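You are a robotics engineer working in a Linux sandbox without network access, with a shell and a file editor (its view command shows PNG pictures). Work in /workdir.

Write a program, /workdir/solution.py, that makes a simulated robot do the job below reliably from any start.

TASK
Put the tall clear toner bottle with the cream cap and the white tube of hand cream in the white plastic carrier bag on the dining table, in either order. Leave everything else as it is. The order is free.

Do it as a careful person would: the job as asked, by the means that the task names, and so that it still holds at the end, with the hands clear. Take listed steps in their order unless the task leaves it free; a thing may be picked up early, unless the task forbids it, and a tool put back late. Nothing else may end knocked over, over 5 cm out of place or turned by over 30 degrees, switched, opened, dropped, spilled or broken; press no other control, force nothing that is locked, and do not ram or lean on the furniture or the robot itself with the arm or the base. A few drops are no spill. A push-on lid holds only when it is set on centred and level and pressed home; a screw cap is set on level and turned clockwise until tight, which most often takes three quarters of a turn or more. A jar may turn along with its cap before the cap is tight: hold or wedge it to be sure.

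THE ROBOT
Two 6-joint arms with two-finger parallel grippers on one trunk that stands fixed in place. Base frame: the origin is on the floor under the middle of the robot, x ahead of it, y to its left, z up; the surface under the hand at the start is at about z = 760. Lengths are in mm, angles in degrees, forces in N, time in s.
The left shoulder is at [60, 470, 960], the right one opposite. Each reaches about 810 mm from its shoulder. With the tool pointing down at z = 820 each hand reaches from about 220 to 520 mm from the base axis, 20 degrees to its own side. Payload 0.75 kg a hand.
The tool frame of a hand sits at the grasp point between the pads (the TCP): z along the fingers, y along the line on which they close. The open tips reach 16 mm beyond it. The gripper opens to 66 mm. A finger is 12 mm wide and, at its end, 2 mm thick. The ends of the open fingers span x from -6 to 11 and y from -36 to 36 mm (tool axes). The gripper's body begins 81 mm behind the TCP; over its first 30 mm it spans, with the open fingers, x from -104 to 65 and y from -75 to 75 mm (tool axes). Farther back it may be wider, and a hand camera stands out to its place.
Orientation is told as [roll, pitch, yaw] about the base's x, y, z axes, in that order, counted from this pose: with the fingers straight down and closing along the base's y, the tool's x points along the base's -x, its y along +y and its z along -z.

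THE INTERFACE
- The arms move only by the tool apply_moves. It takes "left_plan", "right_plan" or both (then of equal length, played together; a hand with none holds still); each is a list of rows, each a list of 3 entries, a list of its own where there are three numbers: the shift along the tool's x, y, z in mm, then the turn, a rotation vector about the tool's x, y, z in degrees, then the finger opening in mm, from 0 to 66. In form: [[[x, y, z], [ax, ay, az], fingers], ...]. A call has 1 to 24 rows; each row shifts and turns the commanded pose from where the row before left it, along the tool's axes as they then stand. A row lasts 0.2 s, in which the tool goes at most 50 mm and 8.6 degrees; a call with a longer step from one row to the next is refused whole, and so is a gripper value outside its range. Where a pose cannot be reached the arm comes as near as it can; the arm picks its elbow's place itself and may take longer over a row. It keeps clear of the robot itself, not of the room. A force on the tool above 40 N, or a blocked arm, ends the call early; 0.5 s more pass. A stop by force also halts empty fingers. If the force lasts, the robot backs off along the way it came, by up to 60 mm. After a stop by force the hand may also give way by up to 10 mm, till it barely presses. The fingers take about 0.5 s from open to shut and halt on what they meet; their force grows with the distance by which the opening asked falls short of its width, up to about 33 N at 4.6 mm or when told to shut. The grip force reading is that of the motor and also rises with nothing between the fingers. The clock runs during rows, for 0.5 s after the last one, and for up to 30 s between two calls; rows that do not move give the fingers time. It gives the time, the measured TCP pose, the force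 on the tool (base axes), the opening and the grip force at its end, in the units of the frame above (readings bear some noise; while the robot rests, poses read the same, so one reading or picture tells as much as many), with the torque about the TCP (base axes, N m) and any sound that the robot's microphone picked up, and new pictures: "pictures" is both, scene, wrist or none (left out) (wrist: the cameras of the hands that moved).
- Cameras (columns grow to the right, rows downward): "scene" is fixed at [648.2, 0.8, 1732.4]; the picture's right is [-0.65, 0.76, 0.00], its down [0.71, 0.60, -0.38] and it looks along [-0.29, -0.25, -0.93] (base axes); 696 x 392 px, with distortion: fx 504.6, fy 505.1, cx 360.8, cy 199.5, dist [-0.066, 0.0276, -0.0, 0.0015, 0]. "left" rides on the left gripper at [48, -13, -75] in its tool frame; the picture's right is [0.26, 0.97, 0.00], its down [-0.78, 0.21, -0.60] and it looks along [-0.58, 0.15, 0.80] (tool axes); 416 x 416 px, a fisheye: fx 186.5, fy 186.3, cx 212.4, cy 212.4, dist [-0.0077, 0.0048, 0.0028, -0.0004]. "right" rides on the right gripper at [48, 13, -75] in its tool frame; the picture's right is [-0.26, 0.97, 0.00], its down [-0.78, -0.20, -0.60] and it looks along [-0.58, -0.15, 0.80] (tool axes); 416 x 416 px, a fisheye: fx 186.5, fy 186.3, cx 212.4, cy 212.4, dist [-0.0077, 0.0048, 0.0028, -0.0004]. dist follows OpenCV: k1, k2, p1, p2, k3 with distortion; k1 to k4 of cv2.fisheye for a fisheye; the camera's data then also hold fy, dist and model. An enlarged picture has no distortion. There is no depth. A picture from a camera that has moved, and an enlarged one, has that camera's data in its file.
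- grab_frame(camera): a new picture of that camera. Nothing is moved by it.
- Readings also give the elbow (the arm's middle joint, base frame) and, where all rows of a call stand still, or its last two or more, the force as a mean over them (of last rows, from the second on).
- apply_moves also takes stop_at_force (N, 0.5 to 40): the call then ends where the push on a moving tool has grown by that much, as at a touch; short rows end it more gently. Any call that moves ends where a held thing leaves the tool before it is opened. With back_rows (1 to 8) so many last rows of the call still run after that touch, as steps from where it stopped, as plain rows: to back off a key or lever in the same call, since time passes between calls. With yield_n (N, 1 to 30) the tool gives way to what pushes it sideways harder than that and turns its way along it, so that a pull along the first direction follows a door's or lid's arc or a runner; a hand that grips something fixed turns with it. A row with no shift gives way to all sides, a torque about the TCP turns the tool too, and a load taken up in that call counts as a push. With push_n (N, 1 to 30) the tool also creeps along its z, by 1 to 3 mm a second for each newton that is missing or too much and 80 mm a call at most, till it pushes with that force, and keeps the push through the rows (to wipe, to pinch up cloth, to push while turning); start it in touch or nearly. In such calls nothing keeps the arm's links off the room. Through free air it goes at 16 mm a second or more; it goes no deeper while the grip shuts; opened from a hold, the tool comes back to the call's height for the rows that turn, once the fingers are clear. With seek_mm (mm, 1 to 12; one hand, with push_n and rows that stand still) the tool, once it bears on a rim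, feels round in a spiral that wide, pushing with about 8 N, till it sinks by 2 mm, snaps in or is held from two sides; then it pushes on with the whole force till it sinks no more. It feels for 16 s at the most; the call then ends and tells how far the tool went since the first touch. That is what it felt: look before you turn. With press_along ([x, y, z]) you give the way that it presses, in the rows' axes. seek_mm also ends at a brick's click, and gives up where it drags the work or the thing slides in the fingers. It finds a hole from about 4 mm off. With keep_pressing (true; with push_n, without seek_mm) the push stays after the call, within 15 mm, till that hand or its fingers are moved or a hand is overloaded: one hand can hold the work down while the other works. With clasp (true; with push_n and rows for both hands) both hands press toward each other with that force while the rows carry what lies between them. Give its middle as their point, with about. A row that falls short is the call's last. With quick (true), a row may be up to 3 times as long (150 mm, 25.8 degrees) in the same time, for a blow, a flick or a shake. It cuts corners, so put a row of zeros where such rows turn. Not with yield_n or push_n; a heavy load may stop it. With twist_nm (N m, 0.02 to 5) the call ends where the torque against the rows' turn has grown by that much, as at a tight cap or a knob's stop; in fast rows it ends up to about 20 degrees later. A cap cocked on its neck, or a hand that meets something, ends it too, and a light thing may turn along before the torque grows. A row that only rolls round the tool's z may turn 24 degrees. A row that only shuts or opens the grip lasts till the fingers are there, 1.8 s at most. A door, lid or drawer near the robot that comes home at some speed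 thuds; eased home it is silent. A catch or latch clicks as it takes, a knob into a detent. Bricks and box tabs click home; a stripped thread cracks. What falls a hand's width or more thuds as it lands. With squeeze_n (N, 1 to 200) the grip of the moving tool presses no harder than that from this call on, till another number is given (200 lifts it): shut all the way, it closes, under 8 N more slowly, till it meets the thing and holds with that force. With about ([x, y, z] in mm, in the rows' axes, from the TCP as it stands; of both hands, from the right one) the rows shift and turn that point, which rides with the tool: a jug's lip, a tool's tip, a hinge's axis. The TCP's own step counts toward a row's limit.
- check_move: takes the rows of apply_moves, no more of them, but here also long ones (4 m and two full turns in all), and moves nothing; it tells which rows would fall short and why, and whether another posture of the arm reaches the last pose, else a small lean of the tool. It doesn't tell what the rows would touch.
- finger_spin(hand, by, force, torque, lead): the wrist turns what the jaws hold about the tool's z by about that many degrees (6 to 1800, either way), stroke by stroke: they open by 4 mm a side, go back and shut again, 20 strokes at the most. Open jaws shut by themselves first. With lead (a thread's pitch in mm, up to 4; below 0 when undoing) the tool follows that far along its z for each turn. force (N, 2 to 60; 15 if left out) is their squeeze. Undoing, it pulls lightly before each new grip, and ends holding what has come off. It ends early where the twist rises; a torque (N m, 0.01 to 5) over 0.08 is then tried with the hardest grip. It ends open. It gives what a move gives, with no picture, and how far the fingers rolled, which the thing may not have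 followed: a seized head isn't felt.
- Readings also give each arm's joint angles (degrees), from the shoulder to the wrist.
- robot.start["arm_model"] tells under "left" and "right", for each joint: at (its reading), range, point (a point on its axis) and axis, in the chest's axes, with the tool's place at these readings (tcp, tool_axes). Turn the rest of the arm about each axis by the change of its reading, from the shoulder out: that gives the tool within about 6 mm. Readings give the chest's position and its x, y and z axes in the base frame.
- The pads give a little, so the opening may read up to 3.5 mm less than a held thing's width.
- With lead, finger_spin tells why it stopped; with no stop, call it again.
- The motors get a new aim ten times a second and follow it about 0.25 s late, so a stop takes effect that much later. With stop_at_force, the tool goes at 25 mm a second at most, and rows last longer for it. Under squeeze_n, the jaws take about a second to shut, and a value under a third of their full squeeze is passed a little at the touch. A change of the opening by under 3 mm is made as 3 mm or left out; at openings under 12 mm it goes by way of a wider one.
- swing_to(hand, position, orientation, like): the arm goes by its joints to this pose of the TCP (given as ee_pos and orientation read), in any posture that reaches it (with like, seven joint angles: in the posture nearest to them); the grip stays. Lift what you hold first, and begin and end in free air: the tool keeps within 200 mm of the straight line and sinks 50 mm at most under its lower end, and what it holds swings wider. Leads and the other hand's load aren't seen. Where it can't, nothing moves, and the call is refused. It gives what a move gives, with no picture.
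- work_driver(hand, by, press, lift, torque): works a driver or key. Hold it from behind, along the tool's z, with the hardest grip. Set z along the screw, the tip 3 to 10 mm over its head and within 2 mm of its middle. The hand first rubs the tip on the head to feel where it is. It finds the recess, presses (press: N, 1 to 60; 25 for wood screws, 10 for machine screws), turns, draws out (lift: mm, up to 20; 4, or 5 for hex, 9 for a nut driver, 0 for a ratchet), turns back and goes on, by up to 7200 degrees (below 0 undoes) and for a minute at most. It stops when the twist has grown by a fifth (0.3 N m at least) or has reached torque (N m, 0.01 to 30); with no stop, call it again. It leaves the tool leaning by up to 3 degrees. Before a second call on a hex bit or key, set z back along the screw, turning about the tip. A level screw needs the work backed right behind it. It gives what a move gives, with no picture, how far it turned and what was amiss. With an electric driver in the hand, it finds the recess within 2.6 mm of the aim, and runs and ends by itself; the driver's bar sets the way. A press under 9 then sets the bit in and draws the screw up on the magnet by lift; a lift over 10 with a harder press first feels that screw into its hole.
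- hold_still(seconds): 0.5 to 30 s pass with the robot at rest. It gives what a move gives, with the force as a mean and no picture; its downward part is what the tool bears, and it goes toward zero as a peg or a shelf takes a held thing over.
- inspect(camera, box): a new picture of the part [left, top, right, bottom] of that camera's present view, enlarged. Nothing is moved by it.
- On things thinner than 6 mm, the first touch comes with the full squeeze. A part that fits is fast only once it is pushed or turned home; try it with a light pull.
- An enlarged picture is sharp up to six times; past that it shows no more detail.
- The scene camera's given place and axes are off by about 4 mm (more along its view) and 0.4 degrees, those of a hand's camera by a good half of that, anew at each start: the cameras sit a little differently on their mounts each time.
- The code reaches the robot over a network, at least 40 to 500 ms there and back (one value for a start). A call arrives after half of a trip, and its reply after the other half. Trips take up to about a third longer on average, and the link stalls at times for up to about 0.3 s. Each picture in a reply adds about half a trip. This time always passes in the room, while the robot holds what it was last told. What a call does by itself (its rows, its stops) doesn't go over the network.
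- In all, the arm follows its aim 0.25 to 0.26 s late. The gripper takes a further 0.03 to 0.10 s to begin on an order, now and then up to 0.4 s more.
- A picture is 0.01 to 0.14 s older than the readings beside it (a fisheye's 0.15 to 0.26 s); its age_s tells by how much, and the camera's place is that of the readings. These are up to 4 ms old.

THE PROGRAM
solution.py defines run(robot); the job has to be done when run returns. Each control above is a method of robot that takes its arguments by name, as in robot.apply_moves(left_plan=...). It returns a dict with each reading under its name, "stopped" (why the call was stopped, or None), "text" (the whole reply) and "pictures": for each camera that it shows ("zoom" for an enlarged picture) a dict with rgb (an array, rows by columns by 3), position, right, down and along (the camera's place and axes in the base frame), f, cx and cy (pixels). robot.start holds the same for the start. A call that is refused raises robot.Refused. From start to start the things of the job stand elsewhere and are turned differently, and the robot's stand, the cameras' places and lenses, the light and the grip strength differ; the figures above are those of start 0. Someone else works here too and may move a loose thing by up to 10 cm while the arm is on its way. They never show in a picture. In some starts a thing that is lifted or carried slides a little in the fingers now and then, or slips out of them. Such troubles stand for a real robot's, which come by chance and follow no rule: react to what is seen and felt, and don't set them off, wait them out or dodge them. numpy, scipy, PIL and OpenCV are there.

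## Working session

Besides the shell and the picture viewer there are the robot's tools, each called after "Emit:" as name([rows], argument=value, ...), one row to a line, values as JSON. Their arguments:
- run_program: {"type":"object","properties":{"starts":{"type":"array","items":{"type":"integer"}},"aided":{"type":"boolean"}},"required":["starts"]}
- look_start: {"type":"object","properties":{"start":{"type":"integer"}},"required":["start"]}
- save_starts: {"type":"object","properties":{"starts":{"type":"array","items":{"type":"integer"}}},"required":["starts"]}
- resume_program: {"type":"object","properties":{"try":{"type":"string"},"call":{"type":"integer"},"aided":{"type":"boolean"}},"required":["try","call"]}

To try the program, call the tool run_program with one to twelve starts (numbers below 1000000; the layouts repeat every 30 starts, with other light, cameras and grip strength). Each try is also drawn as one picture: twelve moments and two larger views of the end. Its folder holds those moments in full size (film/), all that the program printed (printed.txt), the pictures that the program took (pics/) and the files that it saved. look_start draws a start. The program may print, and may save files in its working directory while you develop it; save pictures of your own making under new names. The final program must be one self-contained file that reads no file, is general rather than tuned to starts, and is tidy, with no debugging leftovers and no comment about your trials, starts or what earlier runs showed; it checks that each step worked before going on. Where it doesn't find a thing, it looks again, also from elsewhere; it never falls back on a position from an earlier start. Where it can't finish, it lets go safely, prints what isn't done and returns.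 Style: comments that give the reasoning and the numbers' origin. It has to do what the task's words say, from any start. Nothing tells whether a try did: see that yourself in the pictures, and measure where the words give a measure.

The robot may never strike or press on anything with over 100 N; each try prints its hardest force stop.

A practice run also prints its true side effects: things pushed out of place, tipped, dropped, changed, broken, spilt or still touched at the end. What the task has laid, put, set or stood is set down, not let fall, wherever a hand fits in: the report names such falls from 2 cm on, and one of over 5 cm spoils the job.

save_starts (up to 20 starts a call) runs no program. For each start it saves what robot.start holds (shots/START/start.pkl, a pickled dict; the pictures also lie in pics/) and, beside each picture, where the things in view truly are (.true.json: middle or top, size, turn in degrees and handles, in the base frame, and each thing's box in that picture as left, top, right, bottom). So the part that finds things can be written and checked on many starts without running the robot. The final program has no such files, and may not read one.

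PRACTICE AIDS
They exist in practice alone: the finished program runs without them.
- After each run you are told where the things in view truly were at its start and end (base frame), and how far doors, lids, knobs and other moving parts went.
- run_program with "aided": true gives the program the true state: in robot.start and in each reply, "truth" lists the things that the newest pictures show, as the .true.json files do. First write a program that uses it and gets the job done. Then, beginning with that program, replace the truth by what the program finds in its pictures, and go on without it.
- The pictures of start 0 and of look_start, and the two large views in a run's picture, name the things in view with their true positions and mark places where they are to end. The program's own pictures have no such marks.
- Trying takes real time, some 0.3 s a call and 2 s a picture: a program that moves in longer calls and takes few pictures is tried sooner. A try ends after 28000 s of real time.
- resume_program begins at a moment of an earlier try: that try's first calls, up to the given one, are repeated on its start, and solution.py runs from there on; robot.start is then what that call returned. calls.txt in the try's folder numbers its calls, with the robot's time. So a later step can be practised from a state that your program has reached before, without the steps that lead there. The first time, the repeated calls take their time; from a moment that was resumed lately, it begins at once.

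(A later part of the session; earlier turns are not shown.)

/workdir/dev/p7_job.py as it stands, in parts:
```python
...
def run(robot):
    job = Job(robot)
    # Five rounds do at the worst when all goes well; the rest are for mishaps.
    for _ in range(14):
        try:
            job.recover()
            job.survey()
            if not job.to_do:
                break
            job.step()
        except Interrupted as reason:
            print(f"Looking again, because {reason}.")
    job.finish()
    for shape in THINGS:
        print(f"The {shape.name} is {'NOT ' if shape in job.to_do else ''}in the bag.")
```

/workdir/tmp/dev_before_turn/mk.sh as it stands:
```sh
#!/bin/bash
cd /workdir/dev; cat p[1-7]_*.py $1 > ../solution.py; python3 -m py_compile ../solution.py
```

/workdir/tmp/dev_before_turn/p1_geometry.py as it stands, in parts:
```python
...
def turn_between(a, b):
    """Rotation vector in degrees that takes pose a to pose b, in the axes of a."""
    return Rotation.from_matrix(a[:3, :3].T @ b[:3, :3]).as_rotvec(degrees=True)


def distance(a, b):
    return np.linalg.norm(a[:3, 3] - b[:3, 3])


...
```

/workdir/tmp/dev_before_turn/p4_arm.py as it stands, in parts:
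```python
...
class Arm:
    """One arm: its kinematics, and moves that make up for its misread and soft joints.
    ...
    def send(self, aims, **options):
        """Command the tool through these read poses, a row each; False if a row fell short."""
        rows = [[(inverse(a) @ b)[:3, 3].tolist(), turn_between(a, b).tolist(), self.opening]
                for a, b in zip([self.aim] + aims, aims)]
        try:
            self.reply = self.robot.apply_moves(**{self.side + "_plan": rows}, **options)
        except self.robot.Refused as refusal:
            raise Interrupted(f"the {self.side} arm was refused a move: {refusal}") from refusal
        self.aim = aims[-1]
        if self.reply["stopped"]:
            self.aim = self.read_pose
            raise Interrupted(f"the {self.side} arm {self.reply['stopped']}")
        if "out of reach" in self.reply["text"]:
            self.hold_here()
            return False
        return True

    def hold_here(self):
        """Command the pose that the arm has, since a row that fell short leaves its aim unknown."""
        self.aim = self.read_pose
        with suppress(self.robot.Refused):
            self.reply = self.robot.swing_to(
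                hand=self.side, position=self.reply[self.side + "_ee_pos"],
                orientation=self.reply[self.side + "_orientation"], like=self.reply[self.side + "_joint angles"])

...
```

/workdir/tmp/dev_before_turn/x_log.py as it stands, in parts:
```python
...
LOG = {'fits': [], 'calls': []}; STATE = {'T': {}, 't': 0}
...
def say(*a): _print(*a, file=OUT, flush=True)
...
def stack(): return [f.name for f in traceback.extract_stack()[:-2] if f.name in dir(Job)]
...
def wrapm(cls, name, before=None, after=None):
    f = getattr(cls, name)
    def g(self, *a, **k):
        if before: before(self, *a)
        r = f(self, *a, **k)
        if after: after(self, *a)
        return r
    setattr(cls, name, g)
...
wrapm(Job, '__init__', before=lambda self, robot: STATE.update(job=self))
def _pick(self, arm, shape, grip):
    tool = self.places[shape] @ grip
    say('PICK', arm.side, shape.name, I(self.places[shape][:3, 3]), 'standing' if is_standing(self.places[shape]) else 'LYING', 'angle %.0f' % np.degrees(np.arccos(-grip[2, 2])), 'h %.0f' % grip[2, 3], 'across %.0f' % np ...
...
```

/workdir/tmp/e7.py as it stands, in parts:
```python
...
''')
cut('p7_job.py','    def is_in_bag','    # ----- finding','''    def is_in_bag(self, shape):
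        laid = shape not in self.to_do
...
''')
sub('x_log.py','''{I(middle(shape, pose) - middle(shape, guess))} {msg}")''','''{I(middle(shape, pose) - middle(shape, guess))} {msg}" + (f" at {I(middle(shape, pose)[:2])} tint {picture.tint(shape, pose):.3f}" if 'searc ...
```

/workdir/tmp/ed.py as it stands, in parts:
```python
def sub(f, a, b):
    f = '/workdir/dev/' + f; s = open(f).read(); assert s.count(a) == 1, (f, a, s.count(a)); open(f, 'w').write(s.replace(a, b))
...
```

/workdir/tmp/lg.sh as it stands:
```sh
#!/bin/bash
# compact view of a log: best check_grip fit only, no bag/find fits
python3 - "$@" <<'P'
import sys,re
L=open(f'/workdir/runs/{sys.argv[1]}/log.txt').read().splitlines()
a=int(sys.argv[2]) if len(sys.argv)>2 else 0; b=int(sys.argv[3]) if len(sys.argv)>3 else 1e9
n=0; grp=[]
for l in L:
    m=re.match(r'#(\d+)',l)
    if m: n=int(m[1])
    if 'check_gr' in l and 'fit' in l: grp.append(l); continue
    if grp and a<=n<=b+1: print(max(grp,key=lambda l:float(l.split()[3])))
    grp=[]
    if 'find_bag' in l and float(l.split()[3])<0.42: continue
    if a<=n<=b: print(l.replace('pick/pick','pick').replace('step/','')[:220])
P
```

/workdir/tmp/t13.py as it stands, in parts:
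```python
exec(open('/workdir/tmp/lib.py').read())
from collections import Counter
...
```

```bash
cd /workdir; grep -n "stopped\|INJ\|SAYS" runs/028_start339/log.txt | cut -c1-260; echo; grep -n "park/travel" runs/028_start339/log.txt | cut -c1-120; echo; bash tmp/lg.sh 028_start338 | grep -v "search\|find_\|calibrat\|approach\|cal \|park/" | cut -c1-170 | head -150
```

```text
46:INJECTED drop toner bottle
54:SAYS Looking again, because the toner bottle is not in the fingers.
238:INJECTED drop hand cream tube
250:SAYS Looking again, because the hand cream tube has slipped in the fingers.
369:#247 t358 park/travel r11 w64.8 [306 -583 790] d[-3 21 310] F10 stopped in row 3 (right hand): the force on the tool passed its limit at 58 N (the readings are from after the stop); the commanded pose is now the measured one
370:SAYS Looking again, because the right arm stopped in row 3 (right hand): the force on the tool passed its limit at 58 N (the readings are from after the stop); the commanded pose is now the measured one.
461:SAYS The toner bottle is in the bag.
462:SAYS The hand cream tube is in the bag.

1:#1 t3 park/travel l11 w66.0 [391 363 1101] d[-115 -274 -19] F17 ton[434 20 859]t0 han[410 139 830]t0 pla[644 -248 806]
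2:#2 t6 park/travel l10 w66.0 [302 562 1095] d[86 -198 11] F14
3:#3 t8 park/travel r11 w66.0 [373 -431 1104] d[-58 269 -6] F18
4:#4 t11 park/travel r7 w66.0 [302 -561 1097] d[69 130 12] F15
55:#32 t57 park/travel r11 w0.0 [503 -160 1070] d[10 110 -72] F17 right hand out of reach, approached as far as the arm 
56:#33 t59 park/travel rS w0.0 [504 -160 1068] d[-1 1 2] F3
57:#34 t62 park/travel r11 w0.0 [505 -424 1045] d[-5 268 25] F10
58:#35 t65 park/travel r11 w0.0 [349 -552 1073] d[156 130 -7] F8
59:#36 t66 park/travel r3 w0.0 [300 -559 1089] d[48 6 -3] F10
129:#88 t126 park/travel l11 w66.0 [459 79 1071] d[-85 -134 -99] F19
130:#89 t129 park/travel l11 w66.0 [432 459 1089] d[26 -372 -5] F15
131:#90 t130 park/travel l6 w66.0 [305 568 1094] d[120 -109 2] F13
193:#133 t190 park/travel r11 w58.2 [534 -373 1061] d[61 94 -156] F24
194:#134 t193 park/travel r11 w58.2 [388 -519 1093] d[140 145 -14] F16
195:#135 t195 park/travel r5 w58.2 [305 -558 1094] d[77 39 9] F14
280:#187 t275 park/travel r21 w66.0 [476 -29 884] d[-20 49 56] F20
281:#188 t278 park/travel r11 w66.0 [490 -136 920] d[-10 124 42] F17
282:#189 t281 park/travel r11 w66.0 [433 -458 845] d[62 358 183] F14
283:#190 t283 park/travel r6 w66.0 [300 -587 816] d[139 154 255] F15
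366:#244 t351 park/travel l16 w65.7 [459 140 1061] d[-90 -140 -200] F8
367:#245 t354 park/travel l11 w65.7 [451 429 1062] d[11 -280 13] F11
368:#246 t356 park/travel l9 w65.7 [304 565 1090] d[143 -132 -18] F5
369:#247 t358 park/travel r11 w64.8 [306 -583 790] d[-3 21 310] F10 stopped in row 3 (right hand): the force on the tool
371:#248 t362 park/travel r16 w66.0 [436 -769 985] d[-136 185 -196] F7
372:#249 t365 park/travel r11 w66.0 [353 -730 1048] d[84 -39 -49] F9
373:#250 t368 park/travel r10 w66.0 [298 -555 1092] d[55 -175 -31] F9
445:#292 t432 park/travel r11 w42.6 [508 -361 1026] d[53 125 -116] F21
446:#293 t434 park/travel r11 w42.6 [406 -502 1080] d[96 138 -35] F17
447:#294 t437 park/travel r8 w42.6 [304 -559 1094] d[96 58 -4] F13

SURVEY [('ton', '[-263 400 100]'), ('han', '[-220 249 70]')] bag [646 -297 760] yaw 1 todo ['ton', 'han']
PICK right toner bottle [376 98 760] standing angle 60 h 104 across 74 q [74 53 64 -71 51 101] cost 1.26
#8 t17 take_bea/travel r11 w66.0 [550 -329 1089] d[-251 -231 12] F20
#11 t21 take_bea/travel r11 w66.0 [372 -115 1048] d[183 -211 41] F17
#12 t23 take_bea/travel r4 w66.0 [272 -89 1034] d[96 -28 21] F15
#26 t40 bag_it/pick r3 w42.3 [381 101 862] d[0 2 0] F9 ton[372 100 859]t0
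#27 t42 pick/withdraw r3 w42.3 [381 96 871] d[1 7 -8] F10 ton[371 96 867]t3
#28 t44 pick/withdraw r3 w42.3 [384 103 907] d[-1 -1 -4] F11 ton[375 103 865]t4
     fit pick/check_gr ton 0.42 moved [-8 0 1] s 137 off [0 1 0] ang 34 err [11 0 4]
SAYS Looking again, because the toner bottle has slipped in the fingers.
     fit recover/check_gr ton 0.45 moved [5 1 -1] s 140 off [2 1 -3] ang 34 err [8 0 0]
#31 t47 recover/set_down r2 w42.3 [392 106 923] d[-9 0 13] F11 ton[381 107 882]t1
#32 t48 set_down/lower_an r1 w42.3 [393 106 924] d[1 0 24] F3 ton[382 107 883]t1
#33 t49 set_down/lower_an r1 w42.3 [394 107 925] d[0 -1 18] F10 ton[383 108 884]t2
#34 t50 set_down/lower_an r1 w42.3 [394 106 922] d[0 0 16] F16 ton[383 108 882]t2
#35 t51 set_down/lower_an r1 w42.3 [394 106 920] d[0 0 13] F13 ton[383 108 879]t2
#36 t52 set_down/lower_an r1 w42.3 [394 106 919] d[0 -1 9] F11
#37 t53 set_down/lower_an r1 w42.3 [394 106 917] d[0 0 6] F7 ton[384 108 877]t3
#38 t54 set_down/lower_an r1 w42.3 [394 107 916] d[-1 0 3] F6 ton[384 108 874]t3
#39 t55 set_down/lower_an r1 w42.3 [394 106 910] d[0 0 3] F7 ton[384 108 869]t3
#40 t56 set_down/lower_an r1 w42.3 [394 105 904] d[-1 0 4] F7 ton[384 108 864]t3
#41 t57 set_down/lower_an r1 w42.3 [394 106 901] d[-1 0 3] F6 ton[384 107 860]t3
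#42 t58 set_down/lower_an r1 w42.3 [396 106 900] d[-1 -1 -2] F10 ton[385 108 860]t2
#43 t58 set_down/lower_an r1 w42.3 [397 107 901] d[-3 -1 -7] F9 ton[386 109 860]t2
#44 t61 lower_an/let_go r3 w66.0 [397 107 901] d[-3 -1 -12] F2 ton[383 115 859]t2
#45 t62 let_go/withdraw r4 w66.0 [361 93 889] d[33 12 0] F26 ton[384 112 859]t0
#46 t64 let_go/withdraw r3 w66.0 [359 95 922] d[-2 -1 -9] F13
#47 t65 let_go/withdraw r4 w66.0 [324 87 954] d[33 10 -6] F23
SURVEY [('ton', '[-251 412 100]'), ('han', '[-219 249 70]')] bag [646 -297 760] yaw 1 todo ['ton', 'han']
PICK right toner bottle [388 111 760] standing angle 60 h 104 across 59 q [70 49 70 -79 34 99] cost 1.38
#54 t81 take_bea/travel r11 w66.0 [409 -331 1055] d[-107 -231 45] F7
#55 t84 take_bea/travel r10 w66.0 [286 -78 1044] d[126 -252 6] F4
#70 t102 bag_it/pick r3 w42.3 [392 115 861] d[0 1 1] F16 ton[383 113 859]t0
#71 t104 pick/withdraw r3 w42.3 [390 112 874] d[1 4 -12] F15 ton[381 110 860]t3
#72 t105 pick/withdraw r2 w42.3 [392 114 899] d[0 0 5] F15 ton[383 113 885]t4
     fit pick/check_gr ton 0.44 moved [10 0 9] s 115 off [1 0 -2] ang 35 err [8 0 -2]
SAYS Looking again, because the toner bottle has slipped in the fingers.
     fit recover/check_gr ton 0.45 moved [0 0 1] s 116 off [1 0 -1] ang 36 err [9 1 -4]
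#75 t109 recover/set_down r3 w42.3 [401 119 921] d[-8 -4 12] F21 ton[391 117 907]t1
#76 t111 recover/set_down r3 w41.7 [403 118 903] d[0 1 26] F12 ton[392 116 889]t2
#77 t112 recover/set_down r1 w41.7 [404 118 892] d[0 1 13] F24 ton[391 115 877]t2
#78 t113 set_down/lower_an r1 w41.7 [404 118 889] d[-3 2 7] F14 ton[392 115 875]t2
#79 t114 set_down/lower_an r1 w41.7 [405 119 888] d[-3 1 4] F5 ton[393 116 874]t1
#80 t115 set_down/lower_an r1 w41.7 [404 119 883] d[-3 2 4] F6 ton[392 116 868]t1
#81 t116 set_down/lower_an r1 w41.7 [403 119 876] d[-2 2 6] F8 ton[392 116 861]t1
#82 t116 set_down/lower_an r1 w41.7 [403 119 873] d[-2 1 3] F6 ton[392 117 859]t1
#83 t118 set_down/lower_an r1 w41.7 [404 120 874] d[-3 0 -2] F7 ton[393 117 859]t1
#84 t120 lower_an/let_go r3 w65.7 [404 120 874] d[-3 0 -7] F1 ton[391 118 859]t0
#85 t121 let_go/withdraw r3 w65.7 [371 99 870] d[30 21 -4] F23 ton[391 119 859]t0
#86 t122 let_go/withdraw r2 w65.7 [372 101 898] d[-3 1 -6] F20 ton[391 118 859]t0
#87 t124 let_go/withdraw r4 w65.7 [343 86 927] d[28 18 -5] F21
SURVEY [('ton', '[-246 418 100]'), ('han', '[-221 248 70]')] bag [646 -297 760] yaw 1 todo ['ton', 'han']
PICK right toner bottle [395 117 760] standing angle 60 h 104 across 60 q [70 51 67 -77 34 96] cost 1.35
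#94 t140 take_bea/travel r11 w65.7 [413 -333 1053] d[-111 -230 48] F7
#95 t143 take_bea/travel r10 w65.7 [291 -71 1045] d[125 -259 4] F7
#109 t160 bag_it/pick r3 w42.0 [400 120 864] d[1 2 -1] F8 ton[391 119 859]t0
#110 t161 pick/withdraw r3 w42.0 [399 117 865] d[2 5 -1] F12 ton[389 115 860]t2
#111 t163 pick/withdraw r3 w42.0 [401 121 903] d[-1 0 -1] F17 ton[392 120 867]t1
     fit pick/check_gr ton 0.46 moved [-8 0 -4] s 136 off [2 0 -4] ang 33 err [6 -1 -2]
SAYS Looking again, because the toner bottle has slipped in the fingers.
     fit recover/check_gr ton 0.47 moved [-1 0 0] s 135 off [2 1 -4] ang 33 err [7 -1 -2]
#114 t166 recover/set_down r2 w42.0 [405 124 918] d[-6 0 22] F9 ton[394 122 882]t2
#115 t167 set_down/lower_an r1 w42.0 [406 123 920] d[1 1 33] F11 ton[396 122 884]t2
#116 t168 set_down/lower_an r1 w42.0 [407 124 922] d[0 0 27] F15 ton[396 124 886]t1
#117 t169 set_down/lower_an r1 w42.0 [407 124 921] d[0 0 22] F18 ton[397 124 885]t1
#118 t170 set_down/lower_an r1 w42.0 [407 124 918] d[0 1 20] F11 ton[397 123 883]t1
#119 t171 set_down/lower_an r1 w42.0 [407 125 919] d[0 0 14] F10 ton[397 124 883]t2
#120 t172 set_down/lower_an r1 w42.0 [407 125 918] d[0 0 9] F7 ton[398 125 883]t2
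#121 t173 set_down/lower_an r1 w42.0 [408 125 917] d[0 0 6] F4 ton[397 125 881]t2
#122 t174 set_down/lower_an r1 w42.0 [408 125 915] d[0 -1 4] F5 ton[398 126 878]t2
#123 t175 set_down/lower_an r1 w42.0 [408 125 909] d[0 -1 5] F6 ton[398 125 872]t2
#124 t176 set_down/lower_an r1 w42.0 [408 124 904] d[0 0 4] F6 ton[397 125 868]t2
#125 t177 set_down/lower_an r1 w42.0 [407 124 899] d[0 0 3] F5 ton[397 125 864]t3
#126 t178 set_down/lower_an r1 w42.0 [407 124 896] d[0 0 3] F6 ton[397 125 860]t3
#127 t179 set_down/lower_an r1 w42.0 [407 125 896] d[0 0 -2] F8 ton[398 125 860]t2
#128 t180 set_down/lower_an r1 w42.0 [408 126 895] d[0 -1 -7] F19 ton[398 126 860]t2
#129 t182 lower_an/let_go r3 w66.0 [408 126 896] d[-1 -1 -12] F2 ton[395 130 859]t1
#130 t184 let_go/withdraw r4 w66.0 [374 102 881] d[33 23 3] F23
#131 t185 let_go/withdraw r3 w66.0 [372 106 912] d[1 -2 -7] F9 ton[395 128 859]t1
#132 t187 let_go/withdraw r4 w66.0 [344 90 950] d[30 19 -6] F22 ton[397 129 859]t0
#133 t188 let_go/withdraw r1 w66.0 [341 84 940] d[1 3 30] F21 ton[396 129 859]t0
SURVEY [('ton', '[-239 429 100]'), ('han', '[-220 249 70]')] bag [646 -297 760] yaw 1 todo ['ton', 'han']
PICK right toner bottle [401 128 760] standing angle 60 h 104 across 59 q [69 54 61 -73 35 91] cost 1.46
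#141 t205 take_bea/travel r11 w66.0 [420 -328 1053] d[-118 -235 47] F6
#142 t208 take_bea/travel r10 w66.0 [290 -58 1046] d[134 -271 5] F8
#156 t225 bag_it/pick r3 w42.6 [404 130 862] d[-1 0 0] F9 ton[396 130 859]t0
#157 t226 pick/withdraw r3 w42.6 [402 124 865] d[2 6 -2] F11 ton[394 124 861]t3
#158 t228 pick/withdraw r3 w42.6 [405 132 899] d[-2 -2 3] F11 ton[397 132 896]t1
     fit pick/check_gr ton 0.43 moved [-2 0 5] s 105 off [-1 1 1] ang 31 err [9 1 -3]
INJECTED drop toner bottle
#160 t240 lay_in_b/carry_to r12 w21.9 [399 48 1053] d[5 87 -115] F23 ton[376 59 949]t8
     fit carry_to/check_gr ton 0.26 moved [28 2 -11] s 206 off [1 1 -3] ang 20 err [8 -1 -1]
SAYS Looking again, because the toner bottle has slipped in the fingers.
     fit recover/check_gr ton 0.29 moved [0 0 0] s 206 off [1 1 -4] ang 21 err [7 -2 -1]
#163 t245 stand/carry_to r11 w21.9 [342 41 1010] d[76 22 65] F19 ton[321 41 905]t6
#164 t249 stand/carry_to r17 w21.9 [311 31 1020] d[41 21 16] F6 ton[316 45 915]t13
     fit carry_to/check_gr ton 0.26 moved [0 1 0] s 207 off [1 2 -2] ang 20 err [6 1 0]
#166 t251 stand/set_down r5 w21.9 [320 41 1014] d[2 3 13] F13 ton[311 38 908]t2
#167 t252 stand/set_down r1 w21.9 [323 40 1015] d[11 14 14] F6 ton[316 37 909]t1
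#168 t253 stand/set_down r1 w21.9 [323 41 1017] d[13 14 21] F6 ton[316 39 911]t2
#169 t255 stand/set_down r3 w21.9 [325 46 1012] d[11 10 33] F6 ton[320 49 907]t5
#170 t256 stand/set_down r3 w21.9 [327 45 986] d[8 13 30] F6 ton[320 43 880]t3
#171 t257 set_down/lower_an r1 w21.9 [327 45 980] d[5 7 11] F5 ton[320 43 874]t2
#172 t258 set_down/lower_an r1 w21.9 [328 46 974] d[5 6 12] F6 ton[320 44 868]t2
#173 t259 set_down/lower_an r1 w21.9 [328 47 967] d[4 6 14] F9 ton[320 44 862]t2
#174 t260 set_down/lower_an r1 w21.9 [329 47 966] d[4 5 10] F8 ton[321 45 860]t2
#175 t261 set_down/lower_an r1 w22.2 [329 49 965] d[3 4 6] F9 ton[322 46 860]t2
#176 t264 lower_an/let_go r3 w66.0 [330 49 966] d[3 4 0] F2 ton[322 50 859]t0
#177 t265 let_go/withdraw r3 w66.0 [311 12 950] d[22 41 16] F17 ton[322 51 859]t0
#178 t266 let_go/withdraw r3 w66.0 [306 7 981] d[6 8 -1] F15 ton[321 51 859]t0
#179 t268 let_go/withdraw r3 w66.0 [288 -27 989] d[22 42 22] F16 ton[322 51 859]t0
SURVEY [('ton', '[-313 353 100]'), ('han', '[-219 250 70]')] bag [646 -297 760] yaw 1 todo ['ton', 'han']
PICK right toner bottle [327 50 760] standing angle 60 h 104 across 27 q [63 32 105 0 -17 0] cost 1.35
#187 t289 take_bea/travel r11 w66.0 [356 -460 884] d[-53 -104 217] F13
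#188 t292 take_bea/travel r11 w66.0 [321 -252 949] d[35 -212 30] F13
#190 t295 take_bea/travel rS w66.0 [242 -166 981] d[1 0 1] F5
#191 t300 take_bea/travel r21 w66.0 [204 -122 1023] d[39 -44 -40] F6
#192 t303 take_bea/travel r11 w66.0 [196 -124 1020] d[7 5 15] F7
#193 t306 take_bea/travel r11 w66.0 [224 -141 1024] d[-28 18 9] F10
#194 t307 take_bea/travel r1 w66.0 [229 -143 1026] d[-4 4 13] F10
#210 t323 bag_it/pick r3 w42.3 [329 53 862] d[3 4 20] F2 ton[323 50 859]t0
#211 t325 pick/withdraw r3 w44.7 [327 52 891] d[5 4 -9] F9 ton[321 48 860]t1
#212 t326 pick/withdraw r1 w42.0 [327 54 902] d[3 3 23] F12 ton[321 51 870]t2
     fit pick/check_gr ton 0.48 moved [9 0 6] s 131 off [2 1 -3] ang 32 err [5 1 0]
SAYS Looking again, because the toner bottle has slipped in the fingers.
     fit recover/check_gr ton 0.49 moved [-1 0 1] s 131 off [2 1 -3] ang 33 err [5 1 -1]
#215 t330 recover/set_down r2 w42.0 [334 56 911] d[-3 1 28] F12 ton[326 52 880]t2
#216 t331 set_down/lower_an r1 w42.0 [335 57 913] d[4 4 36] F7 ton[327 53 881]t2
#217 t332 set_down/lower_an r1 w42.0 [335 58 915] d[3 3 28] F4 ton[328 55 884]t2
#218 t333 set_down/lower_an r1 w42.0 [336 59 918] d[2 1 21] F9 ton[329 56 886]t1
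#219 t334 set_down/lower_an r1 w42.0 [336 59 918] d[2 2 16] F8
#220 t335 set_down/lower_an r1 w42.0 [336 59 918] d[2 2 11] F6
#221 t336 set_down/lower_an r1 w42.0 [336 60 913] d[2 1 11] F6 ton[329 57 881]t1
#222 t337 set_down/lower_an r1 w42.0 [336 60 907] d[2 1 10] F6 ton[329 57 876]t1
#223 t338 set_down/lower_an r1 w42.0 [336 59 902] d[2 1 11] F6 ton[330 57 871]t1
#224 t339 set_down/lower_an r1 w42.0 [336 60 898] d[2 1 10] F6 ton[330 57 866]t1
#225 t340 set_down/lower_an r1 w41.1 [336 60 892] d[2 1 11] F4 ton[328 54 859]t1
#226 t340 set_down/lower_an r1 w41.1 [337 60 892] d[2 1 6] F8 ton[328 55 859]t1
#227 t342 set_down/lower_an r1 w41.1 [337 61 892] d[1 0 1] F11 ton[329 56 859]t1
#228 t344 lower_an/let_go r3 w66.0 [337 61 892] d[1 -1 -4] F2 ton[329 57 859]t0
#229 t345 let_go/withdraw r4 w66.0 [317 24 885] d[21 37 3] F17
#230 t347 let_go/withdraw r2 w66.0 [318 25 913] d[1 1 -3] F10
#231 t348 let_go/withdraw r3 w66.0 [303 -4 943] d[18 31 -4] F16
SURVEY [('ton', '[-306 358 100]'), ('han', '[-219 249 70]')] bag [646 -297 760] yaw 1 todo ['ton', 'han']
PICK right toner bottle [334 56 760] standing angle 60 h 104 across 87 q [79 50 69 -68 65 110] cost 1.63
#238 t363 take_bea/travel r11 w66.0 [370 -345 1036] d[-68 -219 64] F14
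#239 t366 take_bea/travel r10 w66.0 [234 -135 1030] d[137 -207 15] F13
#253 t383 bag_it/pick r3 w42.6 [338 55 862] d[3 4 9] F13
#254 t385 pick/withdraw r3 w42.6 [337 52 874] d[3 7 -4] F10 ton[329 54 872]t3
#255 t386 pick/withdraw r2 w42.6 [337 57 901] d[3 3 10] F11 ton[327 59 899]t0
```

```bash
cd /workdir; cat dev/p2_shapes.py dev/p3_see.py; cat tmp/ed.py
```

```text
# --------------------------------------------------------------------------------- shapes

class Shape:
    """A thing as oval sections (height, half width along x, along y) over its foot's middle."""

    def __init__(self, name, sections, rests=(), grips=(), pinches=(), insets=(), seam=None):
        self.name, self.rests, self.grips, self.seam = name, rests, grips, seam
        self.pinches = list(product(range(45, 136, 15), pinches))
        self.sections = np.array(sections, float)
        self.length = self.sections[-1, 0]
        self.middle = Z * self.length / 2
        self.is_round = np.allclose(self.sections[:, 1], self.sections[:, 2])
        heights = np.union1d(self.sections[:, 0], np.arange(0, self.length, 8))
        self.parts = [(self.rings(heights, 36), 1.0)]
        # A cap or a liquid shows an outline of its own, even in front of the clear body.
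        self.parts += [(self.rings(np.linspace(low, high, 4), 36), share) for low, high, share in insets]

    def half_widths(self, heights):
        return [np.interp(heights, self.sections[:, 0], self.sections[:, i]) for i in (1, 2)]

    def rings(self, heights, count):
        """Points of the surface: one ring of count points for each height."""
        heights = np.asarray(heights, float)
        a, b = self.half_widths(heights)
        angles = np.linspace(0, 2 * np.pi, count, endpoint=False)
        return np.dstack([np.outer(a, np.cos(angles)), np.outer(b, np.sin(angles)),
                          np.outer(heights, np.ones(count))])

    def skin(self):
        return self.rings(np.linspace(0, self.length, 9), 8).reshape(-1, 3)

    def gaps(self, points):
        """How far points, given in the thing's own axes, are outside it."""
        along = np.clip(points[:, 2], 0, self.length)
        beside = np.hypot(points[:, 0], points[:, 1]) - self.half_widths(along)[0]
        beyond = np.abs(points[:, 2] - along)
        return np.where(beyond > 0, np.hypot(np.maximum(beside, 0), beyond), beside)

    def misfit(self, height, opening):
        """By how much the fingers' opening disagrees with a grip at about that height."""
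        wide, narrow = self.half_widths(height + np.array([-10, 0, 10]))
        # Pads and thing give by up to 6 mm.
        return max(0, opening - 2 * wide.max(), 2 * narrow.min() - 6 - opening)

    def contour(self, picture, pose, count):
        lines = [outline(picture, rings, pose, int(count * share)) for rings, share in self.parts]
        if self.seam:
            # The groove round a cap shows where it is seen within 60 degrees of square on.
            ring, normals = loop(picture, self.rings([self.seam], count // 2)[0], pose)
            shows = ring[:, :2] @ unit(carry(inverse(pose), picture.eye) - Z * self.seam)[:2] > ring[0, 0] / 2
            lines.append((ring[shows], normals[shows]))
        return [np.concatenate(column) for column in zip(*lines)]

    def standing(self):
        """The ways it can stand at the origin, close enough for one of them to match."""
        return [turn(Z, yaw) for yaw in ([0] if self.is_round else range(0, 180, 15))]

    def lying(self):
        """The ways it can lie with its middle over the origin."""
        return [turn(Z, yaw) @ frame([-self.length / 2, 0, foot], [self.length, 0, top - foot], across)
                for foot, top, across in self.rests for yaw in range(0, 360, 8)]


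class Outline:
    """A slumped thing as its widest loop: radius and height for every 10 degrees round it."""

    is_round = False

    def __init__(self, name, top, radii, heights):
        self.name, self.top, self.radii = name, top, radii
        angles = np.radians(np.arange(0, 360, 5))
        radii, heights = (np.interp(angles, angles[::2], values, period=2 * np.pi)
                          for values in (radii, heights))
        self.rim = np.column_stack([radii * np.cos(angles), radii * np.sin(angles), heights])
        self.middle = Z * heights.mean()

    def skin(self):
        return self.rim

    def gaps(self, points):
        radii = np.interp(heading(points.T), range(0, 360, 10), self.radii, period=360)
        return np.maximum(np.hypot(points[:, 0], points[:, 1]) - radii, points[:, 2] - self.top)

    def contour(self, picture, pose, count):
        return loop(picture, self.rim, pose)

    def standing(self):
        return [turn(Z, yaw) for yaw in range(0, 360, 6)]


# The sections are the things' sizes, as measured in enlarged pictures.
# rests: how high the ends of its axis are when it lies, and where its x axis then points;
#   the tube lies on a tapering face or on its edge.
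# grips: the angle between fingers and axis, and the height over the foot, best first.  A level
#   grip near the middle holds best; steeper ones go higher, so that the hand clears the top.
# pinches: heights at which it can be lifted lying, at any angle, though not carried to the bag.
# insets: the heights between which a part shows by itself, and its weight beside the outline.
BOTTLE = Shape("toner bottle",
               [(0, 22, 22), (3, 24, 24), (146, 24, 24), (160, 18.5, 18.5), (174, 11.5, 11.5),
                (179, 14, 14), (201, 14, 14)],
               rests=[(24, 24, Y)], grips=[(75, 100), (60, 105), (45, 122), (30, 138)],
               pinches=[70, 100], insets=[(179, 201, 0.3)])
# Between the fingers its foot is out of view, but the yellowish liquid's level shows any slide.
HELD_BOTTLE = Shape(BOTTLE.name, BOTTLE.sections, insets=[(179, 201, 0.3), (46, 76, 0.5)])
TUBE = Shape("hand cream tube",
             [(0, 19, 19), (20, 19.5, 19.5), (24, 20, 20), (45, 21, 19), (65, 23.5, 16),
              (90, 26.5, 11), (115, 29.5, 5.5), (132, 31, 1), (140, 31, 1)],
             rests=[(23, 3, Y), (19, 31, Z)], grips=[(70, 58), (60, 58), (45, 62), (30, 75)],
             pinches=[14, 40], seam=21)
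# The slumped bag's outline round its middle, likewise measured; its film stands 82 mm high.
BAG = Outline("carrier bag", 82,
              [175, 172, 169, 177, 187, 186, 172, 161, 155, 151, 151, 154, 160, 169, 172, 165, 177, 174,
               171, 185, 179, 177, 175, 165, 155, 137, 132, 131, 137, 144, 153, 152, 159, 168, 168, 174],
              [83, 79, 79, 81, 78, 65, 54, 49, 45, 42, 42, 45, 52, 64, 76, 81, 70, 50,
               46, 57, 60, 56, 56, 59, 65, 74, 74, 72, 68, 64, 60, 72, 79, 83, 86, 85])


# The bottle goes first: a tube in the mouth would pull the rim down and lie in its way.
THINGS = (BOTTLE, TUBE)
# Near the gripper's most, in N; both things are capped and take it without harm.
SQUEEZE = 30


def is_standing(pose):
    return pose[2, 2] > 0.7


def spin(shape, pose, degrees):
    """So many degrees of doubt about a thing's heading, unless its heading doesn't show."""
    return 0 if shape.is_round and is_standing(pose) else degrees


def centred(held):
    """A thing's pose in tool axes once the closing fingers have drawn it into their middle."""
    return frame(held[:3, 3] * [1, 0, 1], held[:3, 2] * [1, 0, 1], held[:3, 0])


def grip_height(held):
    """How far over its foot a thing is gripped, given its pose in tool axes."""
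    return -held[:3, 3] @ held[:3, 2]


def middle(shape, pose):
    return carry(pose, shape.middle)


# ------------------------------------------------------------------------------- pictures

# Mixes of brightness, redness and yellowness.  The table cloth is half as yellow as it is red,
# so CREAM is blind to it as it is to the bag and its creases, and shows the yellowish things.
ALL_SHADES, CREAM = np.diag([1, 1.5, 1.5]), np.array([[0], [-0.5], [1]])


class Picture:
    """A picture with its camera's model and the directions of its edges."""

    def __init__(self, data, grain, correction=np.eye(4), weights=ALL_SHADES):
        self.data, self.rgb, self.correction = data, data["rgb"], correction
        self.eye = carry(correction, data["position"])
        self.axes = np.array([data["right"], data["down"], data["along"]]) @ correction[:3, :3].T
        self.size = np.array(self.rgb.shape[1::-1])
        # Logarithms make an edge in the shade count as much as one in the light.
        red, green, blue = np.log(blur(self.rgb.astype(np.float32), grain) + 8).transpose(2, 0, 1)
        self.shades = np.dstack([(red + green + blue) / 3, red - green, green - blue])
        dy, dx = np.gradient(self.shades @ np.float32(weights), axis=(0, 1))
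        power = (dx**2 + dy**2).sum(2)
        # Doubled angles, so that dark-to-light and light-to-dark agree.  The length goes to 1
        # for all edges well over the grain, so the clear bottle's faint ones count in full.
        self.edges = ((dx + 1j * dy)**2).sum(2) / (power + 6 * np.median(power) + 1e-6)
        if data.get("model") == "fisheye":
            # The round picture ends 1.12 rad off its axis, and that rim is no thing's edge.
            rows, columns = np.indices(power.shape)
            self.edges[np.hypot(columns - data["cx"], rows - data["cy"]) > 1.09 * data["f"]] = 0
        self.blurred = {}

    def creams(self, grain=2.5):
        """The same view with only the edges of yellowish things; colour is grainier than light."""
        return Picture(self.data, grain, self.correction, CREAM)

    def tint(self, shape, pose):
        """How much more cream-coloured than the rest it is along a thing's axis."""
        cream = (self.shades @ CREAM)[..., 0]
        axis = carry(pose, np.linspace(0.1, 0.9, 40)[:, None] * Z * shape.length)
        return self.sample(cream - np.median(cream), self.project(axis)).mean()

    def project(self, points):
        x, y, z = np.moveaxis((np.asarray(points) - self.eye) @ self.axes.T, -1, 0)
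        data = self.data
        k = data.get("dist", np.zeros(5))
        if data.get("model") == "fisheye":
            radius = np.hypot(x, y) + 1e-9
            angle = np.arctan2(radius, z)
            scale = angle * np.polyval([*k[::-1], 1], angle**2) / radius
            x, y = x * scale, y * scale
        else:
            x, y = x / z, y / z
            r2 = x * x + y * y
            scale = 1 + r2 * (k[0] + r2 * (k[1] + r2 * k[4]))
            x, y = (x * scale + 2 * k[2] * x * y + k[3] * (r2 + 2 * x * x),
                    y * scale + 2 * k[3] * x * y + k[2] * (r2 + 2 * y * y))
        return np.stack([data["f"] * x + data["cx"], data.get("fy", data["f"]) * y + data["cy"]], -1)

    def pixels_per_mm(self, point):
        return self.data["f"] / np.linalg.norm(point - self.eye)

    def sample(self, image, pixels):
        """The image's values at these pixels; zero outside it."""
        index = np.rint(pixels).astype(int)
        inside = np.all((index >= 0) & (index < self.size), -1)
        index[~inside] = 0
        return image[index[..., 1], index[..., 0]] * inside

    def edges_within(self, pixels):
        key = round(pixels * 2) / 2
        if key not in self.blurred:
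            self.blurred[key] = blur(self.edges.real, key) + 1j * blur(self.edges.imag, key)
        return self.blurred[key]


def blur(image, sigma):
    return cv2.GaussianBlur(np.ascontiguousarray(image), (0, 0), max(sigma, 0.1))


def outline(picture, rings, pose, count):
    """Points of the rings that lie on their outline in the picture, and its doubled normals."""
    pixels = picture.project(carry(pose, rings))
    low, span = pixels.min((0, 1)), np.ptp(pixels, axis=(0, 1))
    pixels = ((pixels - low) * 240 / span.max() + 2).astype(np.float32)
    canvas = np.zeros((245, 245), np.uint8)
    for i in range(len(pixels) - 1):
        hull = cv2.convexHull(pixels[i:i + 2].reshape(-1, 2))
        cv2.fillConvexPoly(canvas, np.rint(hull).astype(np.int32), 1)
    border = max(cv2.findContours(canvas, cv2.RETR_EXTERNAL, cv2.CHAIN_APPROX_NONE)[0], key=len)[:, 0]
    picks = np.linspace(0, len(border), count, endpoint=False).astype(int)
    tangents = (border[(picks + 5) % len(border)] - border[picks - 5]) @ [1, 1j]
    nearest = cKDTree(pixels.reshape(-1, 2)).query(border[picks])[1]
    return rings.reshape(-1, 3)[nearest], -np.exp(2j * np.angle(tangents))


def loop(picture, points, pose):
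    """The points of a closed line, and its doubled normals in the picture."""
    pixels = picture.project(carry(pose, points)) @ [1, 1j]
    return points, -np.exp(2j * np.angle(np.roll(pixels, -1) - np.roll(pixels, 1)))


def agreement(picture, contour, poses, slack):
    """For each pose, how well the picture's edges run along the contour: from -1 to 1."""
    points, normals = contour
    placed = points @ poses[:, :3, :3].transpose(0, 2, 1) + poses[:, None, :3, 3]
    edges = picture.sample(picture.edges_within(slack), picture.project(placed))
    return (edges * normals.conj()).real.mean(1)


def fit(picture, shape, guess, spread, pivot=None, draws=20000):
    """The best (agreement, pose) near a guess that is off by about spread: 3 shifts, 3 turns."""
    random = np.random.default_rng(0)
    spread = np.array(spread, float)
    pivot = middle(shape, guess) if pivot is None else pivot
    scale = picture.pixels_per_mm(middle(shape, guess))

    def nudged(steps):
        moves = np.tile(np.eye(4), (len(steps), 1, 1))
        moves[:, :3, :3] = Rotation.from_rotvec(steps[:, 3:], degrees=True).as_matrix()
        moves[:, :3, 3] = steps[:, :3] + pivot - moves[:, :3, :3] @ pivot
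        return moves @ guess

    def rate(steps, contour, slack):
        # The small penalty only settles what the picture leaves open.
        penalty = 0.004 * ((steps / np.maximum(spread, 1e-6))**2).sum(1)
        return agreement(picture, contour, nudged(steps), slack * scale) - penalty

    steps = random.normal(size=(draws, 6)) * spread
    steps = steps[np.argsort(-rate(steps, shape.contour(picture, guess, 50), 2.5))[:200]]
    stride = np.minimum(spread, [3, 3, 3, 2, 2, 3])
    results = []
    # The six best that differ are each homed in on, with ever less slack (mm) on the edges.
    while len(steps) and len(results) < 6:
        step = steps[:1]
        steps = steps[np.abs(steps - step).max(1) > 8]
        for size, slack in ((1.5, 2), (1, 1.5), (1, 1), (0.6, 1), (0.4, 0.6), (0.25, 0.6)):
            contour = shape.contour(picture, nudged(step)[0], 100)
            for _ in range(2):
                tries = step + random.normal(size=(200, 6)) * stride * size
                step = tries[np.argsort(-rate(tries, contour, slack))[:10]].mean(0, keepdims=True)
        results.append((rate(step, contour, slack)[0], nudged(step)[0]))
    return max(results, key=lambda result: result[0])


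class Table:
    """A map of the bare table top within the arms' reach, from one picture."""

    CELL = 5.0

    def __init__(self, picture):
        x, y = np.meshgrid(np.arange(150, 850, self.CELL), np.arange(-750, 750, self.CELL))
        self.cells = np.dstack([x, y, np.full_like(x, TABLE_Z)])
        # Greys fill over a quarter of a picture and give its colour cast; the cloth is 0.37 redder.
        redness = picture.shades[..., 1] - np.percentile(picture.shades[..., 1], 25)
        redness = blur(picture.sample(redness, picture.project(self.cells)), 1.5)
        self.bare = redness > 0.2
        # Either thing hides the cloth, is not blue, and stands within 700 mm of a shoulder.
        self.suspect = (self.within(15, ~self.bare) & self.within(90, self.bare)
                        & ~self.within(30, redness < -0.2) & (np.hypot(x - 60, np.abs(y) - 470) < 700))

    def within(self, mm, mask):
        return (distance_transform_edt(~mask) * self.CELL <= mm) & mask.any()

    def covered_since(self, earlier):
        """A mask of the table near cells that were well bare in an earlier map and are not now."""
        return self.within(60, ~self.bare & ~earlier.within(10, ~earlier.bare))

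    def free(self, mm):
        """Spots, 40 mm apart, that have nothing but bare table within so many mm."""
        spots = self.cells[distance_transform_edt(np.pad(self.bare, 1))[1:-1, 1:-1] * self.CELL >= mm]
        return spots[np.all(spots[:, :2] % 40 == 0, axis=1)]


def candidates(picture, shape, postures, spots, slack, count):
    """The likeliest poses of a thing in one of these postures at one of these spots."""
    found = []
    # Within a tile of 120 mm the thing is seen from much the same side.
    tiles = np.unique(spots[:, :2] // 120, axis=0, return_inverse=True)[1].ravel()
    for tile in np.unique(tiles):
        here = spots[tiles == tile]
        pixels = slack * picture.pixels_per_mm(here[0])
        for posture in postures:
            poses = np.tile(posture, (len(here), 1, 1))
            poses[:, :3, 3] += here
            contour = shape.contour(picture, shift(here.mean(0)) @ posture, 40)
            scores = agreement(picture, contour, poses, pixels)
            found.append((scores.max(), poses[scores.argmax()]))
    best = []
    for _, pose in sorted(found, key=lambda entry: -entry[0]):
        if len(best) < count and all(distance(pose, other) > 30 for other in best):
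            best.append(pose)
    return best
def sub(f, a, b):
    f = '/workdir/dev/' + f; s = open(f).read(); assert s.count(a) == 1, (f, a, s.count(a)); open(f, 'w').write(s.replace(a, b))
def cut(f, a, b, new):
    f = '/workdir/dev/' + f; s = open(f).read(); i = s.index(a); j = s.index(b, i) if b else len(s); open(f, 'w').write(s[:i] + new + s[j:])
```

```bash
cd /workdir; cat > tmp/e_astray.py <<'P'
import sys; sys.path.insert(0,'/workdir/tmp')
from ed import *
sub('p4_arm.py', '''        if "out of reach" in self.reply["text"]:
            self.hold_here()
''', '''        # Sag, friction and a gentle press leave the hand within 60 mm and 15 degrees of its aim.
        now = self.read_pose
        astray = distance(self.aim, now) > 60 or np.linalg.norm(turn_between(self.aim, now)) > 15
        if astray or "out of reach" in self.reply["text"]:
            self.hold_here()
''')
sub('p7_job.py', 'for _ in range(14):', 'for _ in range(20):')
sub('x_log.py', '''def _pick(self''', '''_hold = Arm.hold_here
def _hold_here(self):
    say('HOLD', 'reach' if 'out of reach' in self.reply['text'] else 'ASTRAY', '%.0f mm %.0f deg' % (distance(self.aim, self.read_pose), np.linalg.norm(turn_between(self.aim, self.read_pose))))
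    _hold(self)
Arm.hold_here = _hold_here
def _sent(self, *a): LOG.setdefault('lags', []).append((stack()[-2:], distance(self.aim, self.read_pose), np.linalg.norm(turn_between(self.aim, self.read_pose))))
wrapm(Arm, 'send', after=_sent)
def _pick(self''')
P
python3 tmp/e_astray.py && bash dev/mk.sh x_log.py && echo ok
```

```text
ok
```

Emit:
run_program(starts=[510,511,512,513,514,515,516,517,518,519,520,521], aided=false)

```text
start 510: the program ran to its end; ended at 173 s after 99 calls; force stops 0; side effects: none; picture: runs/029_start510/film.png
truly, at the start (base frame, mm): toner bottle middle [396.0, -16.0, 859.0], turned 67.0 degrees; plastic carrier bag middle [644.0, -298.0, 806.0]; hand cream tube middle [424.0, -142.0, 830.0], turned -74.0 degrees; toner bottle cap middle [396.0, -16.0, 953.0], turned 67.0 degrees
truly, at the end (base frame, mm): toner bottle middle [623.0, -257.0, 784.0], turned 18.0 degrees; plastic carrier bag middle [637.0, -289.0, 796.0]; hand cream tube middle [552.0, -268.0, 773.0], turned -169.0 degrees
truly, parts that move: wipe pack lid turns from 0 (shut) to 160 (open) degrees: -0 at the start, -0 to -0 on the way, -0 at the end
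The toner bottle is in the bag.
The hand cream tube is in the bag.

start 511: the program ran to its end; ended at 177 s after 100 calls; force stops 0; side effects: none; picture: runs/029_start511/film.png
truly, at the start (base frame, mm): toner bottle middle [308.0, 142.0, 859.0], turned -25.0 degrees; plastic carrier bag middle [644.0, -247.0, 806.0]; hand cream tube middle [427.0, 162.0, 830.0], turned 10.0 degrees; toner bottle cap middle [308.0, 142.0, 953.0], turned -25.0 degrees
truly, at the end (base frame, mm): toner bottle middle [631.0, -218.0, 784.0], turned -166.0 degrees; plastic carrier bag middle [651.0, -241.0, 795.0]; hand cream tube middle [575.0, -243.0, 776.0], turned -178.0 degrees
truly, parts that move: wipe pack lid turns from 0 (shut) to 160 (open) degrees: -0 at the start, -0 to -0 on the way, -0 at the end
The toner bottle is in the bag.
The hand cream tube is in the bag.

start 512: the program ran to its end; ended at 228 s after 158 calls; force stops 0; side effects: none; picture: runs/029_start512/film.png
truly, at the start (base frame, mm): toner bottle middle [315.0, -31.0, 859.0], turned -160.0 degrees; plastic carrier bag middle [644.0, -247.0, 806.0]; hand cream tube middle [412.0, 188.0, 830.0], turned 104.0 degrees; toner bottle cap middle [315.0, -31.0, 953.0], turned -160.0 degrees
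truly, at the end (base frame, mm): toner bottle middle [624.0, -205.0, 784.0], turned 16.0 degrees; plastic carrier bag middle [641.0, -233.0, 797.0]; hand cream tube middle [556.0, -215.0, 773.0], turned 13.0 degrees
truly, parts that move: wipe pack lid turns from 0 (shut) to 160 (open) degrees: -0 at the start, -0 to -0 on the way, -0 at the end
The toner bottle is in the bag.
The hand cream tube is in the bag.

start 513: the program ran to its end; ended at 158 s after 107 calls; force stops 0; side effects: none; picture: runs/029_start513/film.png
truly, at the start (base frame, mm): toner bottle middle [366.0, 18.0, 859.0], turned -118.0 degrees; plastic carrier bag middle [644.0, -197.0, 806.0]; hand cream tube middle [342.0, 132.0, 830.0], turned 53.0 degrees; toner bottle cap middle [366.0, 18.0, 953.0], turned -118.0 degrees
truly, at the end (base frame, mm): toner bottle middle [626.0, -156.0, 784.0], turned 19.0 degrees; plastic carrier bag middle [632.0, -186.0, 795.0]; hand cream tube middle [569.0, -170.0, 773.0], turned -176.0 degrees
truly, parts that move: wipe pack lid turns from 0 (shut) to 160 (open) degrees: -0 at the start, -0 to -0 on the way, -0 at the end
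The toner bottle is in the bag.
The hand cream tube is in the bag.

start 514: the program ran to its end; ended at 152 s after 98 calls; force stops 0; side effects: none; picture: runs/029_start514/film.png
truly, at the start (base frame, mm): toner bottle middle [558.0, -20.0, 859.0], turned -4.0 degrees; plastic carrier bag middle [694.0, -247.0, 806.0]; hand cream tube middle [452.0, 84.0, 830.0], turned -89.0 degrees; toner bottle cap middle [558.0, -20.0, 953.0], turned -4.0 degrees
truly, at the end (base frame, mm): toner bottle middle [670.0, -215.0, 784.0], turned -167.0 degrees; plastic carrier bag middle [679.0, -240.0, 796.0]; hand cream tube middle [594.0, -231.0, 773.0], turned -165.0 degrees
The toner bottle is in the bag.
The hand cream tube is in the bag.

start 515: the program ran to its end; ended at 165 s after 112 calls; force stops 0; side effects: none; picture: runs/029_start515/film.png
truly, at the start (base frame, mm): toner bottle middle [403.0, -85.0, 859.0], turned -126.0 degrees; plastic carrier bag middle [644.0, -247.0, 806.0]; hand cream tube middle [440.0, 86.0, 830.0], turned 54.0 degrees; toner bottle cap middle [403.0, -85.0, 953.0], turned -126.0 degrees
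truly, at the end (base frame, mm): toner bottle middle [613.0, -213.0, 783.0], turned -162.0 degrees; plastic carrier bag middle [641.0, -240.0, 796.0]; hand cream tube middle [568.0, -225.0, 778.0], turned -167.0 degrees
The toner bottle is in the bag.
The hand cream tube is in the bag.

start 516: the program ran to its end; ended at 178 s after 110 calls; force stops 0; side effects: none; picture: runs/029_start516/film.png
truly, at the start (base frame, mm): toner bottle middle [240.0, 154.0, 859.0], turned 86.0 degrees; plastic carrier bag middle [644.0, -247.0, 806.0]; hand cream tube middle [506.0, -37.0, 830.0], turned 160.0 degrees; toner bottle cap middle [240.0, 154.0, 953.0], turned 86.0 degrees
truly, at the end (base frame, mm): toner bottle middle [614.0, -221.0, 784.0], turned -171.0 degrees; plastic carrier bag middle [634.0, -248.0, 795.0]; hand cream tube middle [569.0, -225.0, 779.0], turned 6.0 degrees
truly, parts that move: wipe pack lid turns from 0 (shut) to 160 (open) degrees: -0 at the start, -0 to -0 on the way, -0 at the end
The toner bottle is in the bag.
The hand cream tube is in the bag.

start 517: the program ran to its end; ended at 158 s after 96 calls; force stops 0; side effects: none; picture: runs/029_start517/film.png
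truly, at the start (base frame, mm): toner bottle middle [281.0, 61.0, 859.0], turned 90.0 degrees; plastic carrier bag middle [644.0, -297.0, 806.0]; hand cream tube middle [357.0, -64.0, 830.0], turned -115.0 degrees; toner bottle cap middle [281.0, 61.0, 953.0], turned 90.0 degrees
truly, at the end (base frame, mm): toner bottle middle [621.0, -266.0, 783.0], turned 17.0 degrees; plastic carrier bag middle [636.0, -298.0, 794.0]; hand cream tube middle [576.0, -282.0, 774.0], turned 11.0 degrees
The toner bottle is in the bag.
The hand cream tube is in the bag.

start 518: the program ran to its end; ended at 140 s after 92 calls; force stops 0; side effects: none; picture: runs/029_start518/film.png
truly, at the start (base frame, mm): toner bottle middle [372.0, 99.0, 859.0], turned 52.0 degrees; plastic carrier bag middle [644.0, -297.0, 806.0]; hand cream tube middle [418.0, -51.0, 830.0], turned 170.0 degrees; toner bottle cap middle [372.0, 99.0, 953.0], turned 52.0 degrees
truly, at the end (base frame, mm): toner bottle middle [621.0, -263.0, 784.0], turned 11.0 degrees; plastic carrier bag middle [642.0, -291.0, 795.0]; hand cream tube middle [559.0, -277.0, 773.0], turned 3.0 degrees
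truly, parts that move: wipe pack lid turns from 0 (shut) to 160 (open) degrees: -0 at the start, -0 to -0 on the way, -0 at the end
The toner bottle is in the bag.
The hand cream tube is in the bag.

start 519: the program ran to its end; ended at 146 s after 100 calls; force stops 0; side effects: none; picture: runs/029_start519/film.png
truly, at the start (base frame, mm): toner bottle middle [434.0, 20.0, 859.0], turned 69.0 degrees; plastic carrier bag middle [644.0, -247.0, 806.0]; hand cream tube middle [410.0, 139.0, 830.0], turned -70.0 degrees; toner bottle cap middle [434.0, 20.0, 953.0], turned 69.0 degrees
truly, at the end (base frame, mm): toner bottle middle [634.0, -204.0, 783.0], turned 5.0 degrees; plastic carrier bag middle [646.0, -233.0, 797.0]; hand cream tube middle [564.0, -215.0, 773.0], turned -167.0 degrees
truly, parts that move: wipe pack lid turns from 0 (shut) to 160 (open) degrees: -0 at the start, -0 to -0 on the way, -0 at the end
The toner bottle is in the bag.
The hand cream tube is in the bag.

start 520: the program ran to its end; ended at 172 s after 108 calls; force stops 0; side effects: none; picture: runs/029_start520/film.png
truly, at the start (base frame, mm): toner bottle middle [257.0, 5.0, 859.0], turned 69.0 degrees; plastic carrier bag middle [644.0, -298.0, 806.0]; hand cream tube middle [464.0, 71.0, 830.0], turned 121.0 degrees; toner bottle cap middle [257.0, 5.0, 953.0], turned 69.0 degrees
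truly, at the end (base frame, mm): toner bottle middle [628.0, -250.0, 784.0], turned -167.0 degrees; plastic carrier bag middle [649.0, -286.0, 795.0]; hand cream tube middle [559.0, -270.0, 773.0], turned 13.0 degrees
truly, parts that move: wipe pack lid turns from 0 (shut) to 160 (open) degrees: -0 at the start, -0 to -0 on the way, -0 at the end
The toner bottle is in the bag.
The hand cream tube is in the bag.

start 521: the program ran to its end; ended at 400 s after 227 calls; force stops 0; side effects: none; picture: runs/029_start521/film.png
truly, at the start (base frame, mm): toner bottle middle [242.0, 140.0, 859.0], turned 87.0 degrees; plastic carrier bag middle [644.0, -248.0, 806.0]; hand cream tube middle [357.0, 240.0, 830.0], turned -37.0 degrees; toner bottle cap middle [242.0, 140.0, 953.0], turned 87.0 degrees
truly, at the end (base frame, mm): toner bottle middle [625.0, -217.0, 784.0], turned -162.0 degrees; plastic carrier bag middle [644.0, -242.0, 799.0]; hand cream tube middle [579.0, -229.0, 779.0], turned -166.0 degrees
truly, parts that move: wipe pack lid turns from 0 (shut) to 160 (open) degrees: -0 at the start, -0 to -0 on the way, -0 at the end
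Looking again, because the right arm stopped in row 2 (right hand): the held thing left the tool; the commanded pose is now the measured one.
Looking again, because the hand cream tube has slipped in the fingers.
The toner bottle is in the bag.
The hand cream tube is in the bag.
```

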